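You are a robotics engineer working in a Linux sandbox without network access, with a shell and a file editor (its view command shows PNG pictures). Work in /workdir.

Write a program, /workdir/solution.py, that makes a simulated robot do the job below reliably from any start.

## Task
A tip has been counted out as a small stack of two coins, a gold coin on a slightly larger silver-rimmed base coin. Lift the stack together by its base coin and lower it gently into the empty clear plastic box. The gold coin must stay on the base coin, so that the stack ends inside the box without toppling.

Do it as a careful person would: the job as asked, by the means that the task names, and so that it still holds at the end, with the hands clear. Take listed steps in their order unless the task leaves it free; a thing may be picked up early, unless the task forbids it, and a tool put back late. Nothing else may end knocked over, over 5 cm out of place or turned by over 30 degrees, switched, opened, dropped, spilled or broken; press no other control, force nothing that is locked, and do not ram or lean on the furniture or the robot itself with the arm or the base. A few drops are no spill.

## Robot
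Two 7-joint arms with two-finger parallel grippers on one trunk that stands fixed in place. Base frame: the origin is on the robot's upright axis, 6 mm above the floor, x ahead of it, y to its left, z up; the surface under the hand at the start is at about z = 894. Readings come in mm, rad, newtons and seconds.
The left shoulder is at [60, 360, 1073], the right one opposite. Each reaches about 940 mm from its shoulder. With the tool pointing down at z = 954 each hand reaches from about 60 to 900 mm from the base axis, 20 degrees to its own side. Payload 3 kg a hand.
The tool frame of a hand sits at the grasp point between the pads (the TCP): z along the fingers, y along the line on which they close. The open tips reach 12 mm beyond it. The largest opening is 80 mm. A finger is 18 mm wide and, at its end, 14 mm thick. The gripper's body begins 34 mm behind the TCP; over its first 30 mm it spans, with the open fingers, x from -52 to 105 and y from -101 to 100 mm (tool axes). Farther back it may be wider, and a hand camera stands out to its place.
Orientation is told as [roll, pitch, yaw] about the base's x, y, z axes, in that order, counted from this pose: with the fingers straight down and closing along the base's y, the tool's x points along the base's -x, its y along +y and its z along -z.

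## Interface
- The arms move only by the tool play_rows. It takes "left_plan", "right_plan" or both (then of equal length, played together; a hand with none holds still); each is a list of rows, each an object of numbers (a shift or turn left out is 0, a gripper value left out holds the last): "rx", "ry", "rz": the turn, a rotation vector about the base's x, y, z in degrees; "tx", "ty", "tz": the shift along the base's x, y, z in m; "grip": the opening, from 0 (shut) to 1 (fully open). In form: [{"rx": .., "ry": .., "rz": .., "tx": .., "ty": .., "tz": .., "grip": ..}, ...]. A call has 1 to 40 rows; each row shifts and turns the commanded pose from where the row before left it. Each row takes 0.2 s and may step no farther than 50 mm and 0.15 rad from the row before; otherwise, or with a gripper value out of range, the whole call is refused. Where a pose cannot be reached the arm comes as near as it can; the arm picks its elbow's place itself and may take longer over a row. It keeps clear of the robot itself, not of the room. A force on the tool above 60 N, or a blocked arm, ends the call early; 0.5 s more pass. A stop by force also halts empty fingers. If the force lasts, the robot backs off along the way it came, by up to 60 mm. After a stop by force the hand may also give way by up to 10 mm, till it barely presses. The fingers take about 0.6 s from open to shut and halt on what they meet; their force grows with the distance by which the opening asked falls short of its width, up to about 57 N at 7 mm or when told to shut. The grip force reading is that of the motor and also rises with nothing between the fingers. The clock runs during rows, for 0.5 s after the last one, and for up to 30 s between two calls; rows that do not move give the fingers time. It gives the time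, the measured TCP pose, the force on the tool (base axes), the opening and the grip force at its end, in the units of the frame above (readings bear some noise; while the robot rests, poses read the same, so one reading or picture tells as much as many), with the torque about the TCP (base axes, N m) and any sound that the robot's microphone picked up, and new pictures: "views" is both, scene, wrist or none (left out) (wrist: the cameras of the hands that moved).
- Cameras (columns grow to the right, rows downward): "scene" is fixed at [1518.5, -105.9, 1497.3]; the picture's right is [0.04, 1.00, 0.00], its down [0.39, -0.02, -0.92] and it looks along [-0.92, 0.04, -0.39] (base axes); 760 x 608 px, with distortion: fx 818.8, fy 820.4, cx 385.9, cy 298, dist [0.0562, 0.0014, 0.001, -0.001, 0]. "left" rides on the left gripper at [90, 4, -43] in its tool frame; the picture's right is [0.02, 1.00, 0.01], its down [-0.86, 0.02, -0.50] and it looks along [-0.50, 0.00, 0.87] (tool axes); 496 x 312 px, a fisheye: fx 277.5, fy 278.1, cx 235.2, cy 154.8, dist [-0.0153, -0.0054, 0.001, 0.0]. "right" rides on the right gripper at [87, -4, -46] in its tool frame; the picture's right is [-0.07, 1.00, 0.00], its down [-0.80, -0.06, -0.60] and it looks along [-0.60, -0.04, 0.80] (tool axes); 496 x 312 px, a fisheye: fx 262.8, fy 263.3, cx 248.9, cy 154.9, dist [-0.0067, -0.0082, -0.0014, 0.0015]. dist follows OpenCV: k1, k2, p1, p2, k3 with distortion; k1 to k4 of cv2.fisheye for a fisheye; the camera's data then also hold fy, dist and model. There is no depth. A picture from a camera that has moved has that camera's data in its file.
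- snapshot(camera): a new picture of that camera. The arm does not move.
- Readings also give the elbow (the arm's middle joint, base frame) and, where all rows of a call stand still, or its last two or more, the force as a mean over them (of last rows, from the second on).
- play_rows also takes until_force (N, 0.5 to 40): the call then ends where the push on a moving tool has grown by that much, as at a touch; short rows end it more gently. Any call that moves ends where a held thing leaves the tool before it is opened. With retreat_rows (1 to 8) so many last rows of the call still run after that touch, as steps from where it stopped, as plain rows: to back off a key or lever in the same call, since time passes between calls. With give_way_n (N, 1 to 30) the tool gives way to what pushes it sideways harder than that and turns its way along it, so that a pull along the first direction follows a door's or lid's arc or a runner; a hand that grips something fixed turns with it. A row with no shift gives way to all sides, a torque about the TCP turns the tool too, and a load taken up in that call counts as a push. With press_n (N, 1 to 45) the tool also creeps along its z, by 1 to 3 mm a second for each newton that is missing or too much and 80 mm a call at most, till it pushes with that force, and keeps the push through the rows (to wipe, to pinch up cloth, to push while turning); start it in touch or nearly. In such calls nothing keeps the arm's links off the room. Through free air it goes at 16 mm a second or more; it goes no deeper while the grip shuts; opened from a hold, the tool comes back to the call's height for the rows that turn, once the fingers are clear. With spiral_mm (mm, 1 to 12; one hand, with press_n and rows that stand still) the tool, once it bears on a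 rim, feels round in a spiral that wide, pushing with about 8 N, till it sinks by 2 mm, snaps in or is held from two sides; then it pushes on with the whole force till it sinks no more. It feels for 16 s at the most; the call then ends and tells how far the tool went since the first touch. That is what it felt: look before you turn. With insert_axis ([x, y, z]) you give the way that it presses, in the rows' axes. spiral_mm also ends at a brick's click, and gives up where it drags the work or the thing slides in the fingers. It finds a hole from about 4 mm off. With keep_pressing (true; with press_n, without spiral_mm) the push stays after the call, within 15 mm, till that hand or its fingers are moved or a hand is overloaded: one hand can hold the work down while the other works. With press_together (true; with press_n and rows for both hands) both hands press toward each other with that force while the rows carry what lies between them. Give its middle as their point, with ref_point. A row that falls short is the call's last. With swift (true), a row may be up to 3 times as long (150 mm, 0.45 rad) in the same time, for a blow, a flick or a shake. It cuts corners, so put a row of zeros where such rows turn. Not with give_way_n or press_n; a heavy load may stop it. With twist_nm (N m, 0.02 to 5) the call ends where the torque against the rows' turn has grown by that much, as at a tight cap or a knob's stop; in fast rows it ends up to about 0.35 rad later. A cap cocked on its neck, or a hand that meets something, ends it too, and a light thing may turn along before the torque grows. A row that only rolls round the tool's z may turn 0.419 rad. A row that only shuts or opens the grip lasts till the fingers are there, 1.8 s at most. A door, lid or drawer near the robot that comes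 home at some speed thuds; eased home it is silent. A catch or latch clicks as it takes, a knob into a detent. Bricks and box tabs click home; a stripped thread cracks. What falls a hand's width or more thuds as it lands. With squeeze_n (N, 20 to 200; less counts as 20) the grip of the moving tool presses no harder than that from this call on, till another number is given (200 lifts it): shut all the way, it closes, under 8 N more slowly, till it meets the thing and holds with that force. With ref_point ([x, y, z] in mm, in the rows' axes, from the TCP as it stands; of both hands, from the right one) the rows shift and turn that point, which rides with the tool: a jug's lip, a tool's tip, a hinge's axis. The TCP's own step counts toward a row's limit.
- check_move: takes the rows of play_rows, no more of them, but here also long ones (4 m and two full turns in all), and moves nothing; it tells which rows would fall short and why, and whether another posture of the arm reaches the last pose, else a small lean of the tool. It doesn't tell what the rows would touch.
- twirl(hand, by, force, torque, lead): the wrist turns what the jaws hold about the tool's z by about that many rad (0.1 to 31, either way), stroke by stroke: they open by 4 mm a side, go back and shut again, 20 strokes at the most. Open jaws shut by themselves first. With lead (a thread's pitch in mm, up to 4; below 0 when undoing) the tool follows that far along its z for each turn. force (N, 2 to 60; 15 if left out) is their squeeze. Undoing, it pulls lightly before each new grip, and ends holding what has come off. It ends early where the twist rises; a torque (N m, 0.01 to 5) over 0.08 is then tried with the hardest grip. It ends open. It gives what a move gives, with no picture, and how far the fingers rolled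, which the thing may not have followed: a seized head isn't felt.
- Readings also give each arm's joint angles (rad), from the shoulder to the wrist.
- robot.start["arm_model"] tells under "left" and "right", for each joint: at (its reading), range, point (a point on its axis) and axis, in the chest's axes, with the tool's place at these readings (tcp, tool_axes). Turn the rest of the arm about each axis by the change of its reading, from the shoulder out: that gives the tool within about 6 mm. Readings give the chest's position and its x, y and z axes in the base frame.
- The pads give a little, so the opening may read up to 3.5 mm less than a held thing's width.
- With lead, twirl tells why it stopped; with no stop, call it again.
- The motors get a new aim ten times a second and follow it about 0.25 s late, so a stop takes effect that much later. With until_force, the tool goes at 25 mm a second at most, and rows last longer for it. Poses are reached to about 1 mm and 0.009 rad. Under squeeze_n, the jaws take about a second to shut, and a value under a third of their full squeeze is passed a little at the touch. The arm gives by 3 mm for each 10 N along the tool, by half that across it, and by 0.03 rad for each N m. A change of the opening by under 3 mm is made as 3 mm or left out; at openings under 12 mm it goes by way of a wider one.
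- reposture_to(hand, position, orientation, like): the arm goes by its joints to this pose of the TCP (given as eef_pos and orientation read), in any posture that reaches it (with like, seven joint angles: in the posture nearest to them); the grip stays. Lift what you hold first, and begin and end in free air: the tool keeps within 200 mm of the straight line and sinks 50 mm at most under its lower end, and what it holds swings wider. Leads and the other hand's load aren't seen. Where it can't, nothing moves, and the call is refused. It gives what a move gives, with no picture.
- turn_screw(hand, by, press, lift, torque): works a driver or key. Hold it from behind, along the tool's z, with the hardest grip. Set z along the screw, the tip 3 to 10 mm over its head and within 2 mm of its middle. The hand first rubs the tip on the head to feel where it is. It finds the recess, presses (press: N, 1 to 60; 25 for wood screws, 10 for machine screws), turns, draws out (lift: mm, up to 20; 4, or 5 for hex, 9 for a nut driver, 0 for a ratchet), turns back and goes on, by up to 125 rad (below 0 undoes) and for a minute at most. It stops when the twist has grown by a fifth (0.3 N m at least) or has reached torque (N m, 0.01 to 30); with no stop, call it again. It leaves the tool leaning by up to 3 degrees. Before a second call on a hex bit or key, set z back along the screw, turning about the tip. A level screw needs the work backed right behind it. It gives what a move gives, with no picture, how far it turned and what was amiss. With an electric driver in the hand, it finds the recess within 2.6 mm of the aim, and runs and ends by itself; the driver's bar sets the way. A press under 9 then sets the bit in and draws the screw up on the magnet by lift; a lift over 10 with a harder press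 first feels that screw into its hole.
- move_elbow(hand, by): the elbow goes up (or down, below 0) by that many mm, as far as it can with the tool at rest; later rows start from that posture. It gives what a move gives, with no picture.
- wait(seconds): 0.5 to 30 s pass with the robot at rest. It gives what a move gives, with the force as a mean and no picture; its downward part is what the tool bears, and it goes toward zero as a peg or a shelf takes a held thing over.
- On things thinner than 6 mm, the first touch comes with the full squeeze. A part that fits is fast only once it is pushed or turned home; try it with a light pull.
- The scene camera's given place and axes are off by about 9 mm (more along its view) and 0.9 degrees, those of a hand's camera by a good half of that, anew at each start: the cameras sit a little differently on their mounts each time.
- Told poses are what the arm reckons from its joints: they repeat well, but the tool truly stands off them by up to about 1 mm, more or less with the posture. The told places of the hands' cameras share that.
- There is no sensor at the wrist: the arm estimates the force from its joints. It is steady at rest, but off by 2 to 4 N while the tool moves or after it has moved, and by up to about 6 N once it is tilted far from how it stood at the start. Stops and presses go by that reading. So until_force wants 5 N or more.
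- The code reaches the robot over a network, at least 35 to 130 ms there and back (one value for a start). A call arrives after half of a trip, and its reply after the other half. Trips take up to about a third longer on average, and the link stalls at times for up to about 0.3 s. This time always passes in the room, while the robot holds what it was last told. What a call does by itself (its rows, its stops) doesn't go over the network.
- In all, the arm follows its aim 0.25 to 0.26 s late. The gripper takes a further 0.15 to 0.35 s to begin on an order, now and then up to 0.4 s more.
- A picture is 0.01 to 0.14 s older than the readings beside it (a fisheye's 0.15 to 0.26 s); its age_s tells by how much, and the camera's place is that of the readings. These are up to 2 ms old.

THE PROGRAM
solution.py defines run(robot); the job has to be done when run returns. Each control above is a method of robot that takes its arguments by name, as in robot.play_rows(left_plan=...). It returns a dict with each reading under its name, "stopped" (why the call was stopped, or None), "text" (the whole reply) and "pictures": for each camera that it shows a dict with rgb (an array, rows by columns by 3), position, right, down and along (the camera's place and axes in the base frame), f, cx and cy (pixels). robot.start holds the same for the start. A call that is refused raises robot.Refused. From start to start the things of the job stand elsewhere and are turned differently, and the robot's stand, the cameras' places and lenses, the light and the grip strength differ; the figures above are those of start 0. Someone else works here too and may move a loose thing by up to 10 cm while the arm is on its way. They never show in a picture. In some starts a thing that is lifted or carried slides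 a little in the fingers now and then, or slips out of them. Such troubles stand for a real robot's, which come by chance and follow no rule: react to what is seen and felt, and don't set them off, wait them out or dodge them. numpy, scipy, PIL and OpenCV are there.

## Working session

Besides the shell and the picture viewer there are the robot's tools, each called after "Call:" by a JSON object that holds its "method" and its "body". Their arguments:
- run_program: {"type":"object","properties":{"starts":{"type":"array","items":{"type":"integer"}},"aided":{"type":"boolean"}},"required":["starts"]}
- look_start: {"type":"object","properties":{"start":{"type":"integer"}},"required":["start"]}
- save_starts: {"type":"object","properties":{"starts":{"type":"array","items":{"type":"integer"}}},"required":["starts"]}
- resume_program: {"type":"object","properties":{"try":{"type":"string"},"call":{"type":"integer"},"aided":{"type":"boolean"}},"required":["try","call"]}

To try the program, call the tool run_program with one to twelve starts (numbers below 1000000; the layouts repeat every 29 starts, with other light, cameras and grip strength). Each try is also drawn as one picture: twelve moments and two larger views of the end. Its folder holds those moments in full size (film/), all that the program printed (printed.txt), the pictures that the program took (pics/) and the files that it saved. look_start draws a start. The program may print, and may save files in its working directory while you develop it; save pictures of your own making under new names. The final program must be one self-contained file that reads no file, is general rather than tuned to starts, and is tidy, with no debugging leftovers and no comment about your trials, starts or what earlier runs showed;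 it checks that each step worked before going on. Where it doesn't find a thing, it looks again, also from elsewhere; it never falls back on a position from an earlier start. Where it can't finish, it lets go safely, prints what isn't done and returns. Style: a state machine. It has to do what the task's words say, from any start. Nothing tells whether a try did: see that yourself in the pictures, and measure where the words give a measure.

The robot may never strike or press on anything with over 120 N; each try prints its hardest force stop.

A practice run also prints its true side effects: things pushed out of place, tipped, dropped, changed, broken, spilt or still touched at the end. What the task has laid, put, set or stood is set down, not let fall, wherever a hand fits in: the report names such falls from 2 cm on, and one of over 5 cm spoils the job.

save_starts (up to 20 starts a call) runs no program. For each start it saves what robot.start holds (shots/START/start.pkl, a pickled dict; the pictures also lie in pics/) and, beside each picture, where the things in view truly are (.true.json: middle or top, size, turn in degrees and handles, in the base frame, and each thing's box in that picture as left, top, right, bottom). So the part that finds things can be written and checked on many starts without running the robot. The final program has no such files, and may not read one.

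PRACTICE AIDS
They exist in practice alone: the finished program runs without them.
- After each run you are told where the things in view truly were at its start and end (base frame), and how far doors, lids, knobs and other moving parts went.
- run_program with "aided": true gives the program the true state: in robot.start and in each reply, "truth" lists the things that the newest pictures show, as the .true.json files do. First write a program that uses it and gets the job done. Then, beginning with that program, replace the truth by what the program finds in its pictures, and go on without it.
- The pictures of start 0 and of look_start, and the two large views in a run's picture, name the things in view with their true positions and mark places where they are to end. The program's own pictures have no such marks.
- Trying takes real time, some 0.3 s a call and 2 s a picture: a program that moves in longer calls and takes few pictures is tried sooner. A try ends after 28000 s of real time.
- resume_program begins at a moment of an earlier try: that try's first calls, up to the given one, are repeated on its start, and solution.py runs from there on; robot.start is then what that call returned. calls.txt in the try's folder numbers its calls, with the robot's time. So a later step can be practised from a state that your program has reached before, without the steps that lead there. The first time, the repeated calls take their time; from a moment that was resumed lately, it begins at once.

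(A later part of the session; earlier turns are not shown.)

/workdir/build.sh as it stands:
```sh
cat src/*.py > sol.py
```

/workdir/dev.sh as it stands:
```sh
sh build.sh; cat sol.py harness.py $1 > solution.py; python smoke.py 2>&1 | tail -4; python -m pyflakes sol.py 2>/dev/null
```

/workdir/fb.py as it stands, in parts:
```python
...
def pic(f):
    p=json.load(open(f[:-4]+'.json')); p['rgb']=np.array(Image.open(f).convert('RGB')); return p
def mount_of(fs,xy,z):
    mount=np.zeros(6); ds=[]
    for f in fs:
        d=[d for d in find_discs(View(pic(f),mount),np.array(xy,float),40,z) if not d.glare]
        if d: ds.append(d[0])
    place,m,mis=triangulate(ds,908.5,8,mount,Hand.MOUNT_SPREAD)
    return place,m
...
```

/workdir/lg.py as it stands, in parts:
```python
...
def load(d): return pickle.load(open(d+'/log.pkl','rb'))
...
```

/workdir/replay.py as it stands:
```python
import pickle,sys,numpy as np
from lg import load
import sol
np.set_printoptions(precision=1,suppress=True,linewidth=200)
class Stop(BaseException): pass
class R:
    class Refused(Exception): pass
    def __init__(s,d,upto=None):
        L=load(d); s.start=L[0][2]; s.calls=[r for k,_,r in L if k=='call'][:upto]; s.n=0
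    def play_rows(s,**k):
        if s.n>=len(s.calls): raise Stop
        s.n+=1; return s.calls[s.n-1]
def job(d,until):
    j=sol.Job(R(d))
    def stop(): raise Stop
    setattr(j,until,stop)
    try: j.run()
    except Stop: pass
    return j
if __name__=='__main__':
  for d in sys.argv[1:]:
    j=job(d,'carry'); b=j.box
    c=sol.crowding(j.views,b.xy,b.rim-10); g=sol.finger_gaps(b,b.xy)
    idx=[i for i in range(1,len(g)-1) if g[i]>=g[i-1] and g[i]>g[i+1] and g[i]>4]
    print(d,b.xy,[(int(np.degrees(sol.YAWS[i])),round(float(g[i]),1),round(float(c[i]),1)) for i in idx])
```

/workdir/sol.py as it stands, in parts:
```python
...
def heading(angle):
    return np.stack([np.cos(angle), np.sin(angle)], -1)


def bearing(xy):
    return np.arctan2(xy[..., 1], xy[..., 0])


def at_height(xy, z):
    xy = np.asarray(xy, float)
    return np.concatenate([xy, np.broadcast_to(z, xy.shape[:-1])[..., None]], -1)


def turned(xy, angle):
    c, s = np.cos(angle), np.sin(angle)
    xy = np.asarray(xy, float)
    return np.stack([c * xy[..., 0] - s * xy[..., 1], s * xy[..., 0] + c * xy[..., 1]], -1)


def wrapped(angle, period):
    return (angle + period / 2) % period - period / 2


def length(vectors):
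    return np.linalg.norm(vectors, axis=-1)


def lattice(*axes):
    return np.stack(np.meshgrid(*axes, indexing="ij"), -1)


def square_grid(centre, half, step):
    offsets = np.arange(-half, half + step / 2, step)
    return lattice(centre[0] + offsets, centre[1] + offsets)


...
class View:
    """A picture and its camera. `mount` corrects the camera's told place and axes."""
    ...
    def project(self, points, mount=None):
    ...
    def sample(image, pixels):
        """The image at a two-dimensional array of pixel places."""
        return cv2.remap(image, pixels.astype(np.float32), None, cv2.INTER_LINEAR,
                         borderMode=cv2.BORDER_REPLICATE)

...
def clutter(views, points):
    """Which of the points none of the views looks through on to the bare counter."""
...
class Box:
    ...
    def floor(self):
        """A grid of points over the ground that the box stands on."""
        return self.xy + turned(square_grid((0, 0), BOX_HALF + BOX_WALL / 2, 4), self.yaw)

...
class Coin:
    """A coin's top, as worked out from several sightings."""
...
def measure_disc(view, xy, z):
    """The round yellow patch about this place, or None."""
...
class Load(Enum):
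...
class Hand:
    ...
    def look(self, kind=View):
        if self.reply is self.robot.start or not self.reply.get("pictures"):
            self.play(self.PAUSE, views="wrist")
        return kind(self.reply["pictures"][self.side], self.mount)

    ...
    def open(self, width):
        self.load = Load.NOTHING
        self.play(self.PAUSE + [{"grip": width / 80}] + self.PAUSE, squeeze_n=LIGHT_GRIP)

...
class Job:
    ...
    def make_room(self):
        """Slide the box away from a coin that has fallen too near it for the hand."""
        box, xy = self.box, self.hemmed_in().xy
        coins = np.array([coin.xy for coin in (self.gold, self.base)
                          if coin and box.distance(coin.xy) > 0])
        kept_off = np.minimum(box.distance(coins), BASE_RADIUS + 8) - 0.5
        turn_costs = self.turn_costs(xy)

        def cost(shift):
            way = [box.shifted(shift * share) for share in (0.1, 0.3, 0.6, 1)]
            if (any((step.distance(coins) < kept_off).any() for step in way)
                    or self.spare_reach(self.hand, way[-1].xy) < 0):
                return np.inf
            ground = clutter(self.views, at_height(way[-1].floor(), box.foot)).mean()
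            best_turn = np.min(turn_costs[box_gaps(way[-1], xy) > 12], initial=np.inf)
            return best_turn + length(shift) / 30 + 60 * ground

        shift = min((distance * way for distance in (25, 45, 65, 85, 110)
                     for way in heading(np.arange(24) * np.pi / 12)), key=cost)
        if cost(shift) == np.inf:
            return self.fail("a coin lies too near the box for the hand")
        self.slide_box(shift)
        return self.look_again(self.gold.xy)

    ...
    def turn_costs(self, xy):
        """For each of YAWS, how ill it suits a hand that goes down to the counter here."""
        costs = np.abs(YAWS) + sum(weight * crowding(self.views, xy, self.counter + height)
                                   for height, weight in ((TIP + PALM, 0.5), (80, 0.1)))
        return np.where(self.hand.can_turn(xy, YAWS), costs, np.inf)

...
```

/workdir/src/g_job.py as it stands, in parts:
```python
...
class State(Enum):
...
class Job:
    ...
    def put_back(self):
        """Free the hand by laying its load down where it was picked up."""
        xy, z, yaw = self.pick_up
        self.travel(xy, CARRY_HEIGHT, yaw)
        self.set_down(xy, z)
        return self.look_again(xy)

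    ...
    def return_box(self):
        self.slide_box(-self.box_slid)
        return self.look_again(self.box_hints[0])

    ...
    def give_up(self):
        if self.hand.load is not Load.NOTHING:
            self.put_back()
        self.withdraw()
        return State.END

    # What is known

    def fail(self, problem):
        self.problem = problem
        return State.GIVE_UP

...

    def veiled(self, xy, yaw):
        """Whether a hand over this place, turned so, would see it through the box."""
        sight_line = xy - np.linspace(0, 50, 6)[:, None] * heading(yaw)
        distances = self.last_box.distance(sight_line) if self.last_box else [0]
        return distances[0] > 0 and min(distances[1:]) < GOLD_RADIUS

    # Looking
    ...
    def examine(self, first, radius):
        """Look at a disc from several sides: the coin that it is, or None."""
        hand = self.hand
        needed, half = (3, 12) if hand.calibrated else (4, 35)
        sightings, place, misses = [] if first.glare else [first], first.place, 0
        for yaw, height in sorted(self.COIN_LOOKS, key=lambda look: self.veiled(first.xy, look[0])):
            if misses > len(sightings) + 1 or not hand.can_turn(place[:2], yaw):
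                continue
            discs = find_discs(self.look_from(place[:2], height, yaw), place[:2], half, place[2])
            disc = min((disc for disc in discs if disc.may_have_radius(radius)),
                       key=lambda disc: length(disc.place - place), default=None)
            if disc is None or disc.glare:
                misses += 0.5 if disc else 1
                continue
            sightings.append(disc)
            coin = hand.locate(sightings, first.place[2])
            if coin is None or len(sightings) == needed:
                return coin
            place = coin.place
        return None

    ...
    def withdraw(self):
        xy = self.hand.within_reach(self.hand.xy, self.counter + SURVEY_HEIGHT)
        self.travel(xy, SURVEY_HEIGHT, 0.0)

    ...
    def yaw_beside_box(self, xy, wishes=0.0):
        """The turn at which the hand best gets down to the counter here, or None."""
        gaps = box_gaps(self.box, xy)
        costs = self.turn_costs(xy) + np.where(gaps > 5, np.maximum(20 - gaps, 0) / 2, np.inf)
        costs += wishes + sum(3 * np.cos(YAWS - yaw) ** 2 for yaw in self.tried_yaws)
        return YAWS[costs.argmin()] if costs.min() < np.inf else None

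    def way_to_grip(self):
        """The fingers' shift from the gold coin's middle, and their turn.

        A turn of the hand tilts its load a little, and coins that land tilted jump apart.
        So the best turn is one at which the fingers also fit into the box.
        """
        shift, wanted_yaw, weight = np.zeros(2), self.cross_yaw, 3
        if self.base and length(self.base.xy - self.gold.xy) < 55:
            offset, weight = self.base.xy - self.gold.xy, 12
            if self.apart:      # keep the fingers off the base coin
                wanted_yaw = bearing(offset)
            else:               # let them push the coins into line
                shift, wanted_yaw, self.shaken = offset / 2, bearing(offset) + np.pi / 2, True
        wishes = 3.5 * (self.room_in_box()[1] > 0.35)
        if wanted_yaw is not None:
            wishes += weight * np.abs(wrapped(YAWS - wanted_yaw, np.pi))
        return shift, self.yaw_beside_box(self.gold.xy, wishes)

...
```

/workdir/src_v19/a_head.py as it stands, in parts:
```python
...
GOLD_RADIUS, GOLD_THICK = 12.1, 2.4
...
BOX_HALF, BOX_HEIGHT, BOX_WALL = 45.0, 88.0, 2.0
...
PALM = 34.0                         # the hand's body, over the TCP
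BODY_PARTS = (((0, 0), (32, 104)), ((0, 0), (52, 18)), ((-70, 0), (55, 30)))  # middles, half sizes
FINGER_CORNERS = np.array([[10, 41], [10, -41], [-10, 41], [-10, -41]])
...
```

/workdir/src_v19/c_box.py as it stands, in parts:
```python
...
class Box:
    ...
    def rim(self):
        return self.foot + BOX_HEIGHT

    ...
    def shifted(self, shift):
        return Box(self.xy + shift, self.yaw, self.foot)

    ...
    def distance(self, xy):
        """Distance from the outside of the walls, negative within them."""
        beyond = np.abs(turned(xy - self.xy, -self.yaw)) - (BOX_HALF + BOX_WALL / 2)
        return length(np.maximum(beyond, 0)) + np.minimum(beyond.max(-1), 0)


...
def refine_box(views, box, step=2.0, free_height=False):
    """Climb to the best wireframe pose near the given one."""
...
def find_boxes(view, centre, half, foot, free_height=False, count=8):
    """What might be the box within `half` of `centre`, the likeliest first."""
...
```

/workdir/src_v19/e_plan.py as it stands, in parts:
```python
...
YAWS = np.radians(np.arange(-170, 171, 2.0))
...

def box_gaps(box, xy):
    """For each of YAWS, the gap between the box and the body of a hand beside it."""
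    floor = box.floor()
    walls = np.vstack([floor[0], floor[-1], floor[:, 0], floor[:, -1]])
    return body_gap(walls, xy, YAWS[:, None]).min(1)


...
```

```bash
cd /workdir; sed -n 1,75p src/c_box.py; python3 - <<'E'
import re
def sub(f,a,b):
    s=open(f).read(); assert s.count(a)==1,(f,a); open(f,'w').write(s.replace(a,b))
sub('src/e_plan.py','''def box_gaps(''','''def unevenness(coin):
    """For each of YAWS, how unlike the ground under the two fingertips looks (a span of 1).

    One fingertip on the pad's edge keeps both from a coin that lies beside the pad.
    """
    tip = lattice(np.arange(-10, 11, 2), np.arange(16, 49, 2)).reshape(-1, 2)
    offsets = at_height(turned(tip, YAWS[:, None]), 0.0)

    def yellowness(points):
        views = [disc.view for disc in coin.sightings]
        return np.mean([view.sample(view.tones, view.project(points))[..., 1] for view in views], 0)

    change = yellowness(coin.place + offsets) - yellowness(coin.place - offsets)
    unlike = np.minimum(np.abs(change), 0.1).mean(1)
    return unlike / max(np.ptp(unlike), 0.025)


def box_gaps(''')
g='src/g_job.py'
sub(g,'''sum(3 * np.cos(YAWS - yaw) ** 2 for yaw in self.tried_yaws)''','''sum(1 / (0.1 + np.abs(np.sin(YAWS - yaw))) for yaw in self.tried_yaws)''')
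sub(g,'''        shift, wanted_yaw, weight = np.zeros(2), self.cross_yaw, 3
''','''        shift, wanted_yaw, weight, leeway = np.zeros(2), self.cross_yaw, 3, 0.0
''')
sub(g,'''                wanted_yaw = bearing(offset)
''','''                wanted_yaw, leeway = bearing(offset), np.arccos(25 / max(length(offset), 25))
''')
sub(g,'''            wishes += weight * np.abs(wrapped(YAWS - wanted_yaw, np.pi))
''','''            wishes += weight * np.maximum(np.abs(wrapped(YAWS - wanted_yaw, np.pi)), leeway)
        if self.pick_up and self.tried_yaws:
            wishes += 40 * unevenness(self.gold)
''')
sub(g,'''        if self.hand.load is not Load.NOTHING:
            self.put_back()
        self.withdraw()
        return State.END
''','''        try:
            if self.hand.load is not Load.NOTHING:
                self.put_back()
            if length(self.box_slid) > 30:
                self.box = self.last_box
                self.return_box()
        finally:
            self.withdraw()
        return State.END
''')
sub(g,'''    def veiled(self, xy, yaw):
        """Whether a hand over this place, turned so, would see it through the box."""
        sight_line = xy - np.linspace(0, 50, 6)[:, None] * heading(yaw)
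        distances = self.last_box.distance(sight_line) if self.last_box else [0]
        return distances[0] > 0 and min(distances[1:]) < GOLD_RADIUS
''','''    def veiled(self, xy, yaw, height):
        """Whether a hand held so over a coin would see it behind the box's wall or rim."""
        if not self.last_box:
            return False
        run = CAMERA_OUT * BOX_HEIGHT / (height + CAMERA_UP)
        distances = self.last_box.distance(np.linspace(xy, xy - run * heading(yaw), 6))
        return min(np.sign(distances[0]) * distances[1:]) < 0.7 * GOLD_RADIUS
''')
sub(g,'''self.veiled(first.xy, look[0])''','''self.veiled(first.xy, *look)''')
sub('src/a_head.py','''BODY_PARTS =''','''CAMERA_OUT, CAMERA_UP = 90.0, 45.0  # roughly, from the TCP
BODY_PARTS =''')
E
sh build.sh; cat > fe.py <<'E'
from fb import *
d='runs/060_start221'
fs=[f for f in sorted(glob.glob(d+'/pics/*.png')) if '000_' not in f]
place,m=mount_of(fs[:4]+fs[6:9],(626,98),910); print(place,m)
F=lambda n:View(pic(d+'/pics/%03d_right.png'%n),m)
views=[F(n) for n in (9,10,29,30,32,33,35,36,37,39)]
b=find_boxes(views[-1],np.array([653.,-55]),100,901)[0]; b=refine_box(views[-2:],b); print(b.pose)
g=square_grid((640,-70),170,1)
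c=clutter(views,at_height(g,901.)); v=views[-1]
rgb=v.sample(v.rgb,v.project(at_height(g,901.)))
r2=rgb.copy(); r2[c]=r2[c]*.5+(120,0,0)
for bb,col in ((b,(0,0,255)),(b.shifted(np.array([-16,-62.])),(0,200,0))): r2[np.abs(bb.distance(g))<.8]=col
Image.fromarray(np.hstack([rgb,r2]).astype(np.uint8)).resize((1364,682)).save('/tmp/c.png')
gold=Coin(np.array([658,29,903.5]),[measure_disc(F(n),np.array([658.,29]),903.5) for n in (100,101,102)])
gold.place[:2]=np.mean([x.xy for x in gold.sightings],0); print(gold.place)
u=unevenness(gold); off=np.array([-27.,-27])
w=12*np.maximum(np.abs(wrapped(YAWS-bearing(off),np.pi)),np.arccos(25/length(off)))
print(np.c_[np.degrees(YAWS),40*u,w][::4].T.round(0))
E
python3 fe.py
```

```text
# ------------------------------------------------------- finding the clear box

@dataclass
class Box:
    xy: np.ndarray
    yaw: float              # the way that the slotted wall faces
    foot: float
    score: float = 0.0
    views: tuple = ()       # that it was fitted to

    @property
    def rim(self):
        return self.foot + BOX_HEIGHT

    @property
    def pose(self):
        return np.r_[self.xy, self.yaw, self.foot]

    def shifted(self, shift):
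        return Box(self.xy + shift, self.yaw, self.foot)

    def floor(self):
        """A grid of points over the ground that the box stands on."""
        return self.xy + turned(square_grid((0, 0), BOX_HALF + BOX_WALL / 2, 4), self.yaw)

    def distance(self, xy):
        """Distance from the outside of the walls, negative within them."""
        beyond = np.abs(turned(xy - self.xy, -self.yaw)) - (BOX_HALF + BOX_WALL / 2)
        return length(np.maximum(beyond, 0)) + np.minimum(beyond.max(-1), 0)


def box_wireframe():
    """Points on the cut edges of the clear walls, and the edges' directions there."""
    a, s, top, sill = BOX_HALF, SLOT_HALF, BOX_HEIGHT, SILL_HEIGHT
    edges = [((-a, -a, top), (-a, a, top)), ((a, -a, sill), (a, a, sill))]
    for side in (-1, 1):
        y, slot = side * a, side * s
        edges += [((-a, y, top), (a, y, top)), ((a, y, top), (a, slot, top)),
                  ((a, y, sill), (a, y, top)), ((a, slot, sill), (a, slot, top))]
    points, directions = [], []
    for first, last in np.array(edges):
        span = length(last - first)
        count = int(span / (4 if first[2] == top else 9))
        points += [first + (last - first) * (n + 0.5) / count for n in range(count)]
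        directions += [(last - first) / span] * count
    return np.array(points), np.array(directions)


WIRE_POINTS, WIRE_DIRECTIONS = box_wireframe()


def wire_strengths(view, poses):
    """How well each wireframe point lies on a line in the view, for rows of (x, y, yaw, foot)."""
    def pixels(points):
        xy = turned(points[None, :, :2], poses[:, 2:3]) + poses[:, None, :2]
        return view.project(at_height(xy, points[:, 2] + poses[:, 3:4]))

    here = pixels(WIRE_POINTS)
    return view.line_strength(here, pixels(WIRE_POINTS + WIRE_DIRECTIONS) - here)


def box_scores(views, poses):
    return np.mean([wire_strengths(view, poses).mean(1) for view in views], 0)


def shows_box(view, box):
    """Whether the view has lines where this box has its edges, both lengthwise and crosswise."""
    strengths = wire_strengths(view, box.pose[None])[0]
    weaker = min(strengths[np.abs(WIRE_DIRECTIONS[:, axis]) > 0.5].mean() for axis in (0, 1))
    return strengths.mean() > 0.2 and weaker > 0.1


def best_shift(view, box):
[630.8   98.55 910.04] [ 2.2  -0.35  0.69 -0.01 -0.   -0.  ]
[652.92 -54.84   3.45 901.  ]
[652.68  27.63 903.5 ]
[[-170. -162. -154. -146. -138. -130. -122. -114. -106.  -98.  -90.  -82.  -74.  -66.  -58.  -50.  -42.  -34.  -26.  -18.  -10.   -2.    6.   14.   22.   30.   38.   46.   54.   62.   70.   78.
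    86.   94.  102.  110.  118.  126.  134.  142.  150.  158.  166.]
 [  45.   44.   42.   40.   37.   32.   26.   19.   14.   11.   12.   11.   14.   23.   34.   44.   49.   51.   50.   47.   45.   45.   46.   45.   43.   42.   39.   35.   29.   23.   17.   11.
    12.   12.   12.   19.   29.   40.   47.   50.   50.   49.   46.]
 [  10.   10.   10.   10.   10.   10.   10.   10.   10.   10.   10.   11.   13.   14.   16.   18.   18.   17.   15.   13.   12.   10.   10.   10.   10.   10.   10.   10.   10.   10.   10.   10.
    10.   10.   12.   14.   15.   17.   19.   17.   16.   14.   12.]]
```

View /tmp/c.png

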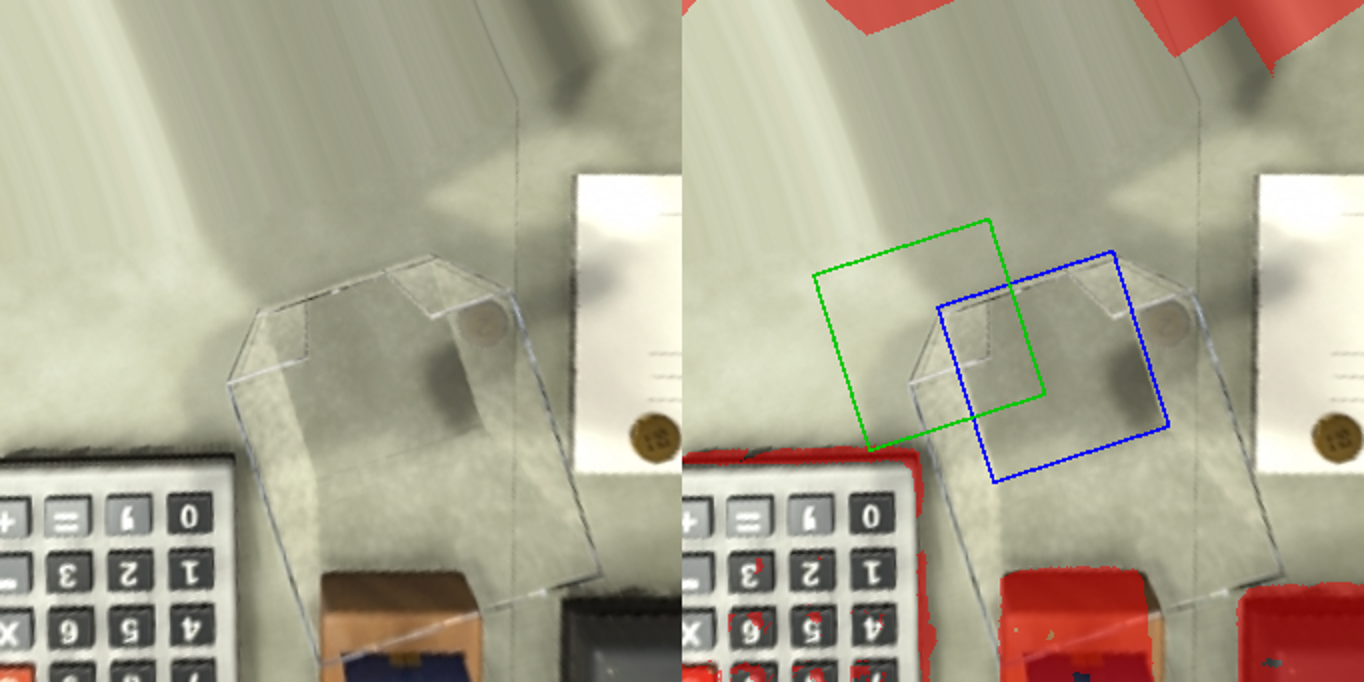

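```bash
cd /workdir; python3 - <<'E'
def sub(f,a,b):
    s=open(f).read(); assert s.count(a)==1,(f,a); open(f,'w').write(s.replace(a,b))
g='src/g_job.py'
sub(g,'''        turn_costs = self.turn_costs(xy)

''','''        turn_costs = self.turn_costs(xy)
        grid = square_grid(box.xy, 190, 4)
        things = grid[clutter(self.views, at_height(grid, box.foot))]

''')
sub(g,'''for share in (0.1, 0.3, 0.6, 1)]''','''for share in np.linspace(0.1, 1, 6)]''')
sub(g,'''            ground = clutter(self.views, at_height(way[-1].floor(), box.foot)).mean()
''','''            in_the_way = np.any([step.distance(things) < 12 for step in way], 0).sum()
''')
sub(g,'''length(shift) / 30 + 60 * ground''','''length(shift) / 30 + in_the_way / 4''')
E
sh dev.sh; awk 'length>100' sol.py; sed -n 56,60p runs/060_start221/calls.txt; sed -n 18,23p runs/060_start221/calls.txt
```

```text
Not done: the coins are not seen stacked in the box; the step FIND_GOLD came up too often.
SgbA[after_block]g[after_block]g[after_block]g[after_block]g[after_block]g[after_block]g[after_block]g[after_block]g[after_block]g[after_block]g[after_block]g[after_block]g[after_block]g[after_block]g[after_block]g[after_block]g[after_block]g[after_block]g[after_block]g[after_block][give_up][give_up]
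56 142.5 s play_rows
57 145.5 s play_rows
58 148.0 s play_rows
59 151.5 s play_rows
60 153.6 s play_rows
18 51.2 s play_rows
19 53.1 s play_rows
20 54.6 s play_rows
21 56.9 s play_rows
22 59.2 s play_rows
23 62.7 s play_rows
```

Call:
{"method": "run_program", "body": {"starts": [221,220]}}

```text
start 221: the program ran to its end; ended at 89 s after 32 calls; force stops 0; side effects: none; picture: runs/061_start221/film.png
truly, at the start (base frame, mm): two euro coin middle [630.0, 98.0, 908.0], turned -90.0 degrees; note box middle [653.0, -55.0, 945.0], turned -162.0 degrees; fifty cent coin middle [630.0, 98.0, 911.0], turned -90.0 degrees; receipt pad middle [630.0, 98.0, 904.0], turned -90.0 degrees; pay out key middle [793.0, 124.0, 935.0], slid to -0.0 (shut 0.0, open 2.0); plus key middle [715.0, -226.0, 921.0], slid to -0.0 (shut 0.0, open 2.0); equals key middle [714.0, -198.0, 921.0], slid to -0.0 (shut 0.0, open 2.0); comma key middle [714.0, -170.0, 921.0], slid to -0.0 (shut 0.0, open 2.0); ok key middle [792.0, 72.0, 935.0], slid to -0.0 (shut 0.0, open 2.0); zero key middle [713.0, -142.0, 921.0], slid to -0.0 (shut 0.0, open 2.0); minus key middle [741.0, -225.0, 921.0], slid to -0.0 (shut 0.0, open 2.0); three key middle [740.0, -197.0, 921.0], slid to -0.0 (shut 0.0, open 2.0); two key middle [740.0, -169.0, 921.0], slid to -0.0 (shut 0.0, open 2.0); one key middle [739.0, -141.0, 921.0], slid to -0.0 (shut 0.0, open 2.0)
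truly, at the end (base frame, mm): two euro coin middle [564.0, -91.0, 905.0], turned -90.0 degrees; note box middle [565.0, -91.0, 945.0], turned -163.0 degrees; fifty cent coin middle [564.0, -91.0, 908.0], turned -90.0 degrees; zero key middle [713.0, -142.0, 921.0], slid to -0.0 (shut 0.0, open 2.0); comma key middle [714.0, -170.0, 921.0], slid to -0.0 (shut 0.0, open 2.0); one key middle [739.0, -141.0, 921.0], slid to -0.0 (shut 0.0, open 2.0); equals key middle [714.0, -198.0, 921.0], slid to -0.0 (shut 0.0, open 2.0); player card middle [775.0, -44.0, 949.0], turned -90.0 degrees; two key middle [740.0, -169.0, 921.0], slid to -0.0 (shut 0.0, open 2.0); plus key middle [715.0, -226.0, 921.0], slid to -0.0 (shut 0.0, open 2.0); three key middle [740.0, -197.0, 921.0], slid to -0.0 (shut 0.0, open 2.0); four key middle [765.0, -141.0, 921.0], slid to -0.0 (shut 0.0, open 2.0); five key middle [766.0, -169.0, 921.0], slid to -0.0 (shut 0.0, open 2.0); receipt pad middle [631.0, 98.0, 904.0], turned -90.0 degrees; minus key middle [741.0, -225.0, 921.0], slid to -0.0 (shut 0.0, open 2.0); player card middle [811.0, -45.0, 949.0], turned -90.0 degrees
truly, parts that move: pay out key slides from 0 (shut) to 2 (open) mm: -0 at the start, -0 to -0 on the way, -0 at the end; plus key slides from 0 (shut) to 2 (open) mm: -0 at the start, -0 to -0 on the way, -0 at the end; equals key slides from 0 (shut) to 2 (open) mm: -0 at the start, -0 to -0 on the way, -0 at the end; comma key slides from 0 (shut) to 2 (open) mm: -0 at the start, -0 to -0 on the way, -0 at the end; ok key slides from 0 (shut) to 2 (open) mm: -0 at the start, -0 to -0 on the way, -0 at the end; zero key slides from 0 (shut) to 2 (open) mm: -0 at the start, -0 to -0 on the way, -0 at the end; minus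 key slides from 0 (shut) to 2 (open) mm: -0 at the start, -0 to -0 on the way, -0 at the end; three key slides from 0 (shut) to 2 (open) mm: -0 at the start, -0 to -0 on the way, -0 at the end
Done: the coins lie stacked in the box.
SgbAGUCHCHLRgbF

start 220: the program ran to its end; ended at 82 s after 31 calls; force stops 0; side effects: none; picture: runs/061_start220/film.png
truly, at the start (base frame, mm): two euro coin middle [658.0, 150.0, 904.0], turned -85.0 degrees; note box middle [565.0, -155.0, 940.0], turned -83.0 degrees; fifty cent coin middle [658.0, 150.0, 906.0], turned -85.0 degrees; receipt pad middle [658.0, 150.0, 899.0], turned -85.0 degrees; player card middle [767.0, 18.0, 944.0], turned -90.0 degrees; pay out key middle [817.0, 190.0, 930.0], slid to -0.0 (shut 0.0, open 2.0); player card middle [803.0, 18.0, 944.0], turned -90.0 degrees; ok key middle [822.0, 138.0, 930.0], slid to -0.0 (shut 0.0, open 2.0); player card middle [839.0, 18.0, 944.0], turned -90.0 degrees; plus five key middle [855.0, 193.0, 930.0], slid to -0.0 (shut 0.0, open 2.0); plus ten key middle [860.0, 141.0, 930.0], slid to -0.0 (shut 0.0, open 2.0); card rack middle [837.0, 18.0, 909.0], turned -90.0 degrees; player card middle [875.0, 18.0, 944.0], turned -90.0 degrees; zero key middle [791.0, -86.0, 916.0], slid to -0.0 (shut 0.0, open 2.0); plus key middle [796.0, -170.0, 916.0], slid to -0.0 (shut 0.0, open 2.0); card terminal middle [887.0, 169.0, 924.0], turned -85.0 degrees
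truly, at the end (base frame, mm): two euro coin middle [564.0, -156.0, 901.0], turned -85.0 degrees; note box middle [565.0, -155.0, 940.0], turned -83.0 degrees; fifty cent coin middle [564.0, -156.0, 903.0], turned -85.0 degrees; equals key middle [795.0, -142.0, 916.0], slid to -0.0 (shut 0.0, open 2.0); comma key middle [793.0, -114.0, 916.0], slid to -0.0 (shut 0.0, open 2.0); plus key middle [796.0, -170.0, 916.0], slid to -0.0 (shut 0.0, open 2.0); zero key middle [791.0, -86.0, 916.0], slid to -0.0 (shut 0.0, open 2.0); player card middle [767.0, 18.0, 944.0], turned -90.0 degrees; three key middle [820.0, -140.0, 916.0], slid to -0.0 (shut 0.0, open 2.0); two key middle [819.0, -112.0, 916.0], slid to -0.0 (shut 0.0, open 2.0); minus key middle [822.0, -168.0, 916.0], slid to -0.0 (shut 0.0, open 2.0); one key middle [817.0, -84.0, 916.0], slid to -0.0 (shut 0.0, open 2.0); player card middle [803.0, 18.0, 944.0], turned -90.0 degrees; five key middle [845.0, -110.0, 916.0], slid to -0.0 (shut 0.0, open 2.0); four key middle [843.0, -82.0, 916.0], slid to -0.0 (shut 0.0, open 2.0); calculator middle [855.0, -123.0, 905.0], turned -86.0 degrees
truly, parts that move: pay out key slides from 0 (shut) to 2 (open) mm: -0 at the start, -0 to -0 on the way, -0 at the end; ok key slides from 0 (shut) to 2 (open) mm: -0 at the start, -0 to -0 on the way, -0 at the end; plus five key slides from 0 (shut) to 2 (open) mm: -0 at the start, -0 to -0 on the way, -0 at the end; plus ten key slides from 0 (shut) to 2 (open) mm: -0 at the start, -0 to -0 on the way, -0 at the end; zero key slides from 0 (shut) to 2 (open) mm: -0 at the start, -0 to -0 on the way, -0 at the end; plus key slides from 0 (shut) to 2 (open) mm: -0 at the start, -0 to -0 on the way, -0 at the end;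 one key slides from 0 (shut) to 2 (open) mm: -0 at the start, -0 to -0 on the way, -0 at the end; equals key slides from 0 (shut) to 2 (open) mm: -0 at the start, -0 to -0 on the way, -0 at the end
Done: the coins lie stacked in the box.
SgbAGUCHLRgbF
```

```bash
cd /workdir; cat inj_res.py; cat smoke.py; sed -n 22,30p runs/060_start220/calls.txt
```

```text
def inject(job, log):
    R = job.robot
    R.start.setdefault('arm_model', {'left': {'range': [[-3.64774, 2.07694]], 'axis': [[0.0017, -0.0001, 1.0]]}, 'right': {'range': [[-3.64774, 2.07694]], 'axis': [[-0.0005, 0.0005, -1.0]]}})
    def survey():
        job.hand = min(job.hands, key=lambda h: abs(h.xy[1]))
        job.hand.move(job.hand.xy, max(job.hand.z, 1040), job.hand.yaw)
        job.coin_hints, job.box_hints = [job.hand.xy], [job.hand.xy]
        return State.DECIDE
    job.survey = survey
    tb = job.tip_box
    def tip_box():
        print('offset', job.base.xy - job.gold.xy); return tb()
    job.tip_box = tip_box
import os,sys,solution
from replay import R,Stop
r=R(sys.argv[1] if len(sys.argv)>1 else 'runs/014_start108'); os.chdir('/tmp')
try: solution.run(r)
except Stop: print('ran out of replies')
22 56.7 s play_rows
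23 59.9 s play_rows
24 61.9 s play_rows
25 64.3 s play_rows
26 66.8 s play_rows
27 70.2 s play_rows
28 73.6 s play_rows
29 76.0 s play_rows
30 79.3 s play_rows
```

```bash
cd /workdir; sed 's/        return State.DECIDE/        job.pick_up = (job.hand.xy, 915., 0.); job.shaken = job.apart = True\n        return State.DECIDE/' inj_res.py > inj_res2.py; sh dev.sh inj_res2.py >/dev/null
```

```text
(no output)
```

Call:
{"method": "resume_program", "body": {"try": "060_start221", "call": 57}}

```text
start 221: the program ran to its end; ended at 1011 s after 362 calls; force stops 0; side effects: note box was pushed out of place; tub coin was pushed out of place; picture: runs/062_start221/film.png
truly, at the start (base frame, mm): two euro coin middle [630.0, 98.0, 908.0], turned -90.0 degrees; note box middle [653.0, -55.0, 945.0], turned -162.0 degrees; fifty cent coin middle [630.0, 98.0, 911.0], turned -90.0 degrees; receipt pad middle [630.0, 98.0, 904.0], turned -90.0 degrees; pay out key middle [793.0, 124.0, 935.0], slid to -0.0 (shut 0.0, open 2.0); plus key middle [715.0, -226.0, 921.0], slid to -0.0 (shut 0.0, open 2.0); equals key middle [714.0, -198.0, 921.0], slid to -0.0 (shut 0.0, open 2.0); comma key middle [714.0, -170.0, 921.0], slid to -0.0 (shut 0.0, open 2.0); ok key middle [792.0, 72.0, 935.0], slid to -0.0 (shut 0.0, open 2.0); zero key middle [713.0, -142.0, 921.0], slid to -0.0 (shut 0.0, open 2.0); minus key middle [741.0, -225.0, 921.0], slid to -0.0 (shut 0.0, open 2.0); three key middle [740.0, -197.0, 921.0], slid to -0.0 (shut 0.0, open 2.0); two key middle [740.0, -169.0, 921.0], slid to -0.0 (shut 0.0, open 2.0); one key middle [739.0, -141.0, 921.0], slid to -0.0 (shut 0.0, open 2.0)
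truly, at the end (base frame, mm): two euro coin middle [632.0, 2.0, 902.0], turned -89.0 degrees; note box middle [637.0, -117.0, 945.0], turned -162.0 degrees; player card middle [775.0, -44.0, 949.0], turned -90.0 degrees; fifty cent coin middle [664.0, 32.0, 903.0], turned -40.0 degrees; ok key middle [792.0, 72.0, 935.0], slid to -0.0 (shut 0.0, open 2.0); receipt pad middle [633.0, 107.0, 904.0], turned -85.0 degrees; player card middle [811.0, -45.0, 949.0], turned -90.0 degrees; pay out key middle [793.0, 124.0, 935.0], slid to -0.0 (shut 0.0, open 2.0); plus ten key middle [830.0, 71.0, 935.0], slid to -0.0 (shut 0.0, open 2.0); player card middle [847.0, -45.0, 949.0], turned -90.0 degrees; plus five key middle [831.0, 123.0, 935.0], slid to -0.0 (shut 0.0, open 2.0); zero key middle [712.0, -165.0, 921.0], slid to -0.0 (shut 0.0, open 2.0); card rack middle [845.0, -45.0, 914.0], turned -90.0 degrees; one key middle [738.0, -161.0, 921.0], slid to -0.0 (shut 0.0, open 2.0); player card middle [883.0, -45.0, 949.0], turned -90.0 degrees; four key middle [763.0, -156.0, 921.0], slid to -0.0 (shut 0.0, open 2.0)
truly, parts that move: pay out key slides from 0 (shut) to 2 (open) mm: -0 at the start, -0 to -0 on the way, -0 at the end; plus key slides from 0 (shut) to 2 (open) mm: -0 at the start, -0 to -0 on the way, -0 at the end; equals key slides from 0 (shut) to 2 (open) mm: -0 at the start, -0 to -0 on the way, -0 at the end; comma key slides from 0 (shut) to 2 (open) mm: -0 at the start, -0 to -0 on the way, -0 at the end; ok key slides from 0 (shut) to 2 (open) mm: -0 at the start, -0 to -0 on the way, -0 at the end; zero key slides from 0 (shut) to 2 (open) mm: -0 at the start, -0 to -0 on the way, -0 at the end; minus key slides from 0 (shut) to 2 (open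) mm: -0 at the start, -0 to -0 on the way, -0 at the end; three key slides from 0 (shut) to 2 (open) mm: -0 at the start, -0 to -0 on the way, -0 at the end
Not done: the coins are not seen stacked in the box; the step FIND_GOLD came up too often.
SgbAGgbAGgbAGgbAGgbAGgbAGgbAGgbAGgbAGgbAGgbAGgbAGgbAGgbAGgbAGgbAGgbAGgbAGU[after_slip]gbAGgbAG[give_up]
```

Call:
{"method": "resume_program", "body": {"try": "060_start221", "call": 22}}

```text
start 221: the program ran to its end; ended at 438 s after 150 calls; force stops 0; side effects: none; picture: runs/063_start221/film.png
truly, at the start (base frame, mm): two euro coin middle [630.0, 98.0, 908.0], turned -90.0 degrees; note box middle [653.0, -55.0, 945.0], turned -162.0 degrees; fifty cent coin middle [630.0, 98.0, 911.0], turned -90.0 degrees; receipt pad middle [630.0, 98.0, 904.0], turned -90.0 degrees; pay out key middle [793.0, 124.0, 935.0], slid to -0.0 (shut 0.0, open 2.0); plus key middle [715.0, -226.0, 921.0], slid to -0.0 (shut 0.0, open 2.0); equals key middle [714.0, -198.0, 921.0], slid to -0.0 (shut 0.0, open 2.0); comma key middle [714.0, -170.0, 921.0], slid to -0.0 (shut 0.0, open 2.0); ok key middle [792.0, 72.0, 935.0], slid to -0.0 (shut 0.0, open 2.0); zero key middle [713.0, -142.0, 921.0], slid to -0.0 (shut 0.0, open 2.0); minus key middle [741.0, -225.0, 921.0], slid to -0.0 (shut 0.0, open 2.0); three key middle [740.0, -197.0, 921.0], slid to -0.0 (shut 0.0, open 2.0); two key middle [740.0, -169.0, 921.0], slid to -0.0 (shut 0.0, open 2.0); one key middle [739.0, -141.0, 921.0], slid to -0.0 (shut 0.0, open 2.0)
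truly, at the end (base frame, mm): two euro coin middle [652.0, -55.0, 905.0], turned -96.0 degrees; note box middle [653.0, -55.0, 945.0], turned -162.0 degrees; player card middle [775.0, -44.0, 949.0], turned -90.0 degrees; fifty cent coin middle [652.0, -55.0, 908.0], turned 6.0 degrees; zero key middle [713.0, -142.0, 921.0], slid to -0.0 (shut 0.0, open 2.0); player card middle [811.0, -45.0, 949.0], turned -90.0 degrees; one key middle [739.0, -141.0, 921.0], slid to -0.0 (shut 0.0, open 2.0); comma key middle [714.0, -170.0, 921.0], slid to -0.0 (shut 0.0, open 2.0); four key middle [765.0, -141.0, 921.0], slid to -0.0 (shut 0.0, open 2.0); two key middle [740.0, -169.0, 921.0], slid to -0.0 (shut 0.0, open 2.0); equals key middle [714.0, -198.0, 921.0], slid to -0.0 (shut 0.0, open 2.0); five key middle [766.0, -169.0, 921.0], slid to -0.0 (shut 0.0, open 2.0); seven key middle [791.0, -140.0, 921.0], slid to -0.0 (shut 0.0, open 2.0); player card middle [847.0, -45.0, 949.0], turned -90.0 degrees; three key middle [740.0, -197.0, 921.0], slid to -0.0 (shut 0.0, open 2.0); ok key middle [792.0, 72.0, 935.0], slid to -0.0 (shut 0.0, open 2.0)
truly, parts that move: pay out key slides from 0 (shut) to 2 (open) mm: -0 at the start, -0 to -0 on the way, -0 at the end; plus key slides from 0 (shut) to 2 (open) mm: -0 at the start, -0 to -0 on the way, -0 at the end; equals key slides from 0 (shut) to 2 (open) mm: -0 at the start, -0 to -0 on the way, -0 at the end; comma key slides from 0 (shut) to 2 (open) mm: -0 at the start, -0 to -0 on the way, -0 at the end; ok key slides from 0 (shut) to 2 (open) mm: -0 at the start, -0 to -0 on the way, -0 at the end; zero key slides from 0 (shut) to 2 (open) mm: -0 at the start, -0 to -0 on the way, -0 at the end; minus key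 slides from 0 (shut) to 2 (open) mm: -0 at the start, -0 to -0 on the way, -0 at the end; three key slides from 0 (shut) to 2 (open) mm: -0 at the start, -0 to -0 on the way, -0 at the end
Done: the coins lie stacked in the box.
Sgeb[make_room]gebAGU[restack][after_slip]gebAGgbAGU[after_slip][glance_for_base][put_back][after_slip]gbAGgbAGUCHLRgb[return_box]gbF
```

```bash
cd /workdir; cat lg.py; python3 - <<'E'
from lg import load
import numpy as np
np.set_printoptions(precision=1,suppress=True,linewidth=200)
for d in ('runs/062_start221','runs/063_start221'):
    L=load(d); st=None
    for k,a,r in L:
        if k=='state': st=a; out=[]
        if k=='call' and st in('grip','lift','restack','put_back'): out.append('z%.1f w%.1f g%.0f f%.0f%s'%(r['right_eef_pos'][2],r['right_grip_width'],r['right_grip_force'],r['right_wrist_force'][2],'!' if r['stopped'] else ''))
        if k=='after' and a in('grip','lift','restack','put_back'): print(a,r['gold'],'yaw %.0f'%np.degrees(r['yaw']),r['pos'][:2],' | '.join(out))
E
```

```text
import pickle,sys,numpy as np
np.set_printoptions(precision=1,suppress=True,linewidth=200)
def load(d): return pickle.load(open(d+'/log.pkl','rb'))
if __name__=='__main__':
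  mode=sys.argv[1]
  for d in sys.argv[2:]:
    print(d); n=0; cur=''
    for k,a,r in load(d):
        if k=='state': cur=a
        if k=='call':
            n+=1; s='left' if 'left_plan' in a else 'right'
            if mode=='all' or cur in mode.split(','):
                print('   ',n,'t%.1f'%r['t'],s[0],len(a[s+'_plan']),np.array(r[s+'_eef_pos']),np.degrees(r[s+'_orientation']),r[s+'_grip_width'],r[s+'_grip_force'],r[s+'_wrist_force'][2],'pic'*('views' in a),(r['stopped'] or '')[:50],[v for kk,v in r.items() if 'sound' in kk] or '')
        if k=='after' and a!='decide':
            print(a,n,'t%.0f'%r['t'],*[f'{q}={r[q]}' for q in('gold','base','corner') if r.get(q) is not None],'box=%s %.0fdeg %.2f'%(r['box'][0][[0,1,3]],np.degrees(r['box'][0][2]),r['box'][1]) if r['box'] and a in('find_box','hover','grip') else '','yaw %.0f w %.1f'%(np.degrees(r['yaw']),r['w']))
grip None yaw 38 [653.   27.6] z920.1 w40.0 g0 f1! | z919.9 w40.0 g0 f0! | z920.0 w0.0 g27 f-0 | z920.2 w40.0 g0 f4
grip None yaw -74 [653.6  28.4] z916.3 w40.0 g0 f2! | z916.3 w40.0 g0 f1! | z916.4 w0.0 g27 f1 | z916.4 w40.0 g0 f0
grip None yaw -72 [654.   28.1] z919.8 w40.0 g0 f1! | z919.8 w40.0 g0 f2! | z919.5 w0.0 g28 f0 | z919.5 w40.0 g0 f1
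grip None yaw -74 [653.5  28.5] z916.3 w40.0 g0 f2! | z916.4 w40.0 g1 f2! | z916.6 w0.0 g26 f2 | z916.6 w40.0 g0 f1
grip None yaw 42 [653.1  30.2] z919.9 w40.0 g0 f2! | z919.8 w40.0 g0 f2! | z919.8 w0.0 g28 f1 | z919.8 w40.0 g0 f1
grip None yaw -68 [653.4  30.2] z919.9 w40.0 g0 f2! | z919.8 w40.0 g0 f2! | z919.8 w0.0 g27 f1 | z919.9 w40.0 g0 f2
grip None yaw 44 [654.   30.4] z920.1 w40.0 g0 f1! | z920.0 w40.0 g0 f2! | z920.0 w0.0 g27 f2 | z920.0 w40.0 g0 f2
grip None yaw -70 [653.1  29.8] z916.3 w40.0 g0 f0! | z916.4 w40.0 g0 f0! | z916.5 w0.0 g27 f0 | z916.5 w40.0 g0 f-0
grip None yaw 32 [655.9  31.5] z920.0 w40.0 g0 f-2! | z919.9 w40.0 g0 f-1! | z919.9 w0.0 g27 f-1 | z920.0 w40.0 g0 f-1
grip None yaw -60 [656.3  31.1] z920.0 w40.0 g0 f0! | z919.9 w40.0 g0 f-1! | z919.9 w0.0 g27 f-1 | z920.0 w40.0 g0 f-1
grip None yaw -74 [656.5  30.9] z916.3 w40.0 g0 f2! | z916.1 w40.0 g0 f2! | z916.4 w0.0 g27 f2 | z916.3 w40.0 g0 f3
grip None yaw 26 [663.4  33.7] z920.0 w40.0 g0 f2! | z920.0 w40.0 g0 f2! | z920.0 w0.0 g27 f1 | z920.0 w40.0 g0 f2
grip None yaw 36 [664.1  33.7] z920.2 w40.0 g0 f1! | z920.2 w40.0 g0 f1! | z920.3 w0.0 g27 f0 | z920.3 w40.0 g0 f0
grip None yaw -64 [663.9  33. ] z920.2 w40.0 g0 f2! | z920.0 w40.0 g0 f-0! | z919.9 w0.0 g27 f-1 | z919.9 w40.0 g0 f-1
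grip None yaw -54 [663.8  33.3] z920.0 w40.0 g0 f-0! | z919.9 w40.0 g0 f-0! | z919.9 w0.0 g27 f-0 | z920.0 w40.0 g0 f-0
grip None yaw 44 [663.4  33.1] z920.1 w40.0 g0 f1! | z920.4 w40.0 g0 f1! | z920.4 w0.0 g27 f1 | z920.5 w40.0 g0 f1
grip None yaw 28 [663.6  33.7] z920.0 w40.0 g0 f-0! | z920.0 w40.0 g0 f0! | z920.0 w0.0 g27 f-0 | z920.0 w40.0 g0 f-0
grip [663.8  33.5 901.5] yaw -74 [663.1  33.4] z914.1 w40.0 g0 f-0! | z914.3 w40.0 g0 f-1! | z914.4 w22.6 g35 f-1
lift [663.8  33.5 901.5] yaw -74 [663.   32.9] z1012.5 w0.0 g28 f-0!
grip None yaw 36 [663.1  32.8] z919.8 w40.0 g0 f-2! | z919.9 w40.0 g0 f-2! | z919.9 w0.0 g27 f-2 | z920.0 w40.0 g0 f-1
grip None yaw -74 [662.4  31.7] z916.1 w40.0 g0 f2! | z916.4 w40.0 g0 f2! | z916.5 w0.0 g27 f1 | z916.5 w40.0 g0 f0
grip [685.8  84.9 907.8] yaw -20 [685.9  85.1] z920.2 w40.5 g0 f1! | z920.1 w40.5 g0 f1! | z920.2 w22.6 g35 f0
lift [685.8  84.9 907.8] yaw -20 [686.1  84.7] z1012.4 w22.6 g35 f-0
restack [685.8  84.9 907.8] yaw 12 [630.1   1.5] z1011.9 w0.0 g24 f2!
grip None yaw 12 [628.6   1.5] z914.2 w40.0 g0 f2! | z914.0 w40.0 g0 f1! | z914.0 w24.1 g35 f1 | z914.0 w40.1 g0 f1
grip [629.3   2.1 906.4] yaw 102 [629.3   1.8] z914.3 w40.1 g0 f2! | z914.2 w40.0 g0 f2! | z914.2 w24.1 g35 f1
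lift [629.3   2.1 906.4] yaw 102 [629.3   1.7] z1016.3 w22.6 g35 f-0
put_back None yaw 102 [628.9   2.4] z1016.1 w22.6 g36 f-0 | z920.3 w0.0 g27 f2!
grip None yaw 102 [632.1   4. ] z914.3 w48.5 g0 f1! | z914.1 w48.5 g0 f2! | z914.4 w24.0 g35 f0 | z914.4 w40.1 g0 f1
grip [632.    3.2 907. ] yaw 12 [631.9   3. ] z914.1 w40.1 g0 f1! | z914.1 w40.1 g0 f-0! | z914.1 w24.0 g35 f-1
lift [632.    3.2 907. ] yaw 12 [631.9   2.8] z1015.4 w24.0 g35 f-0
```

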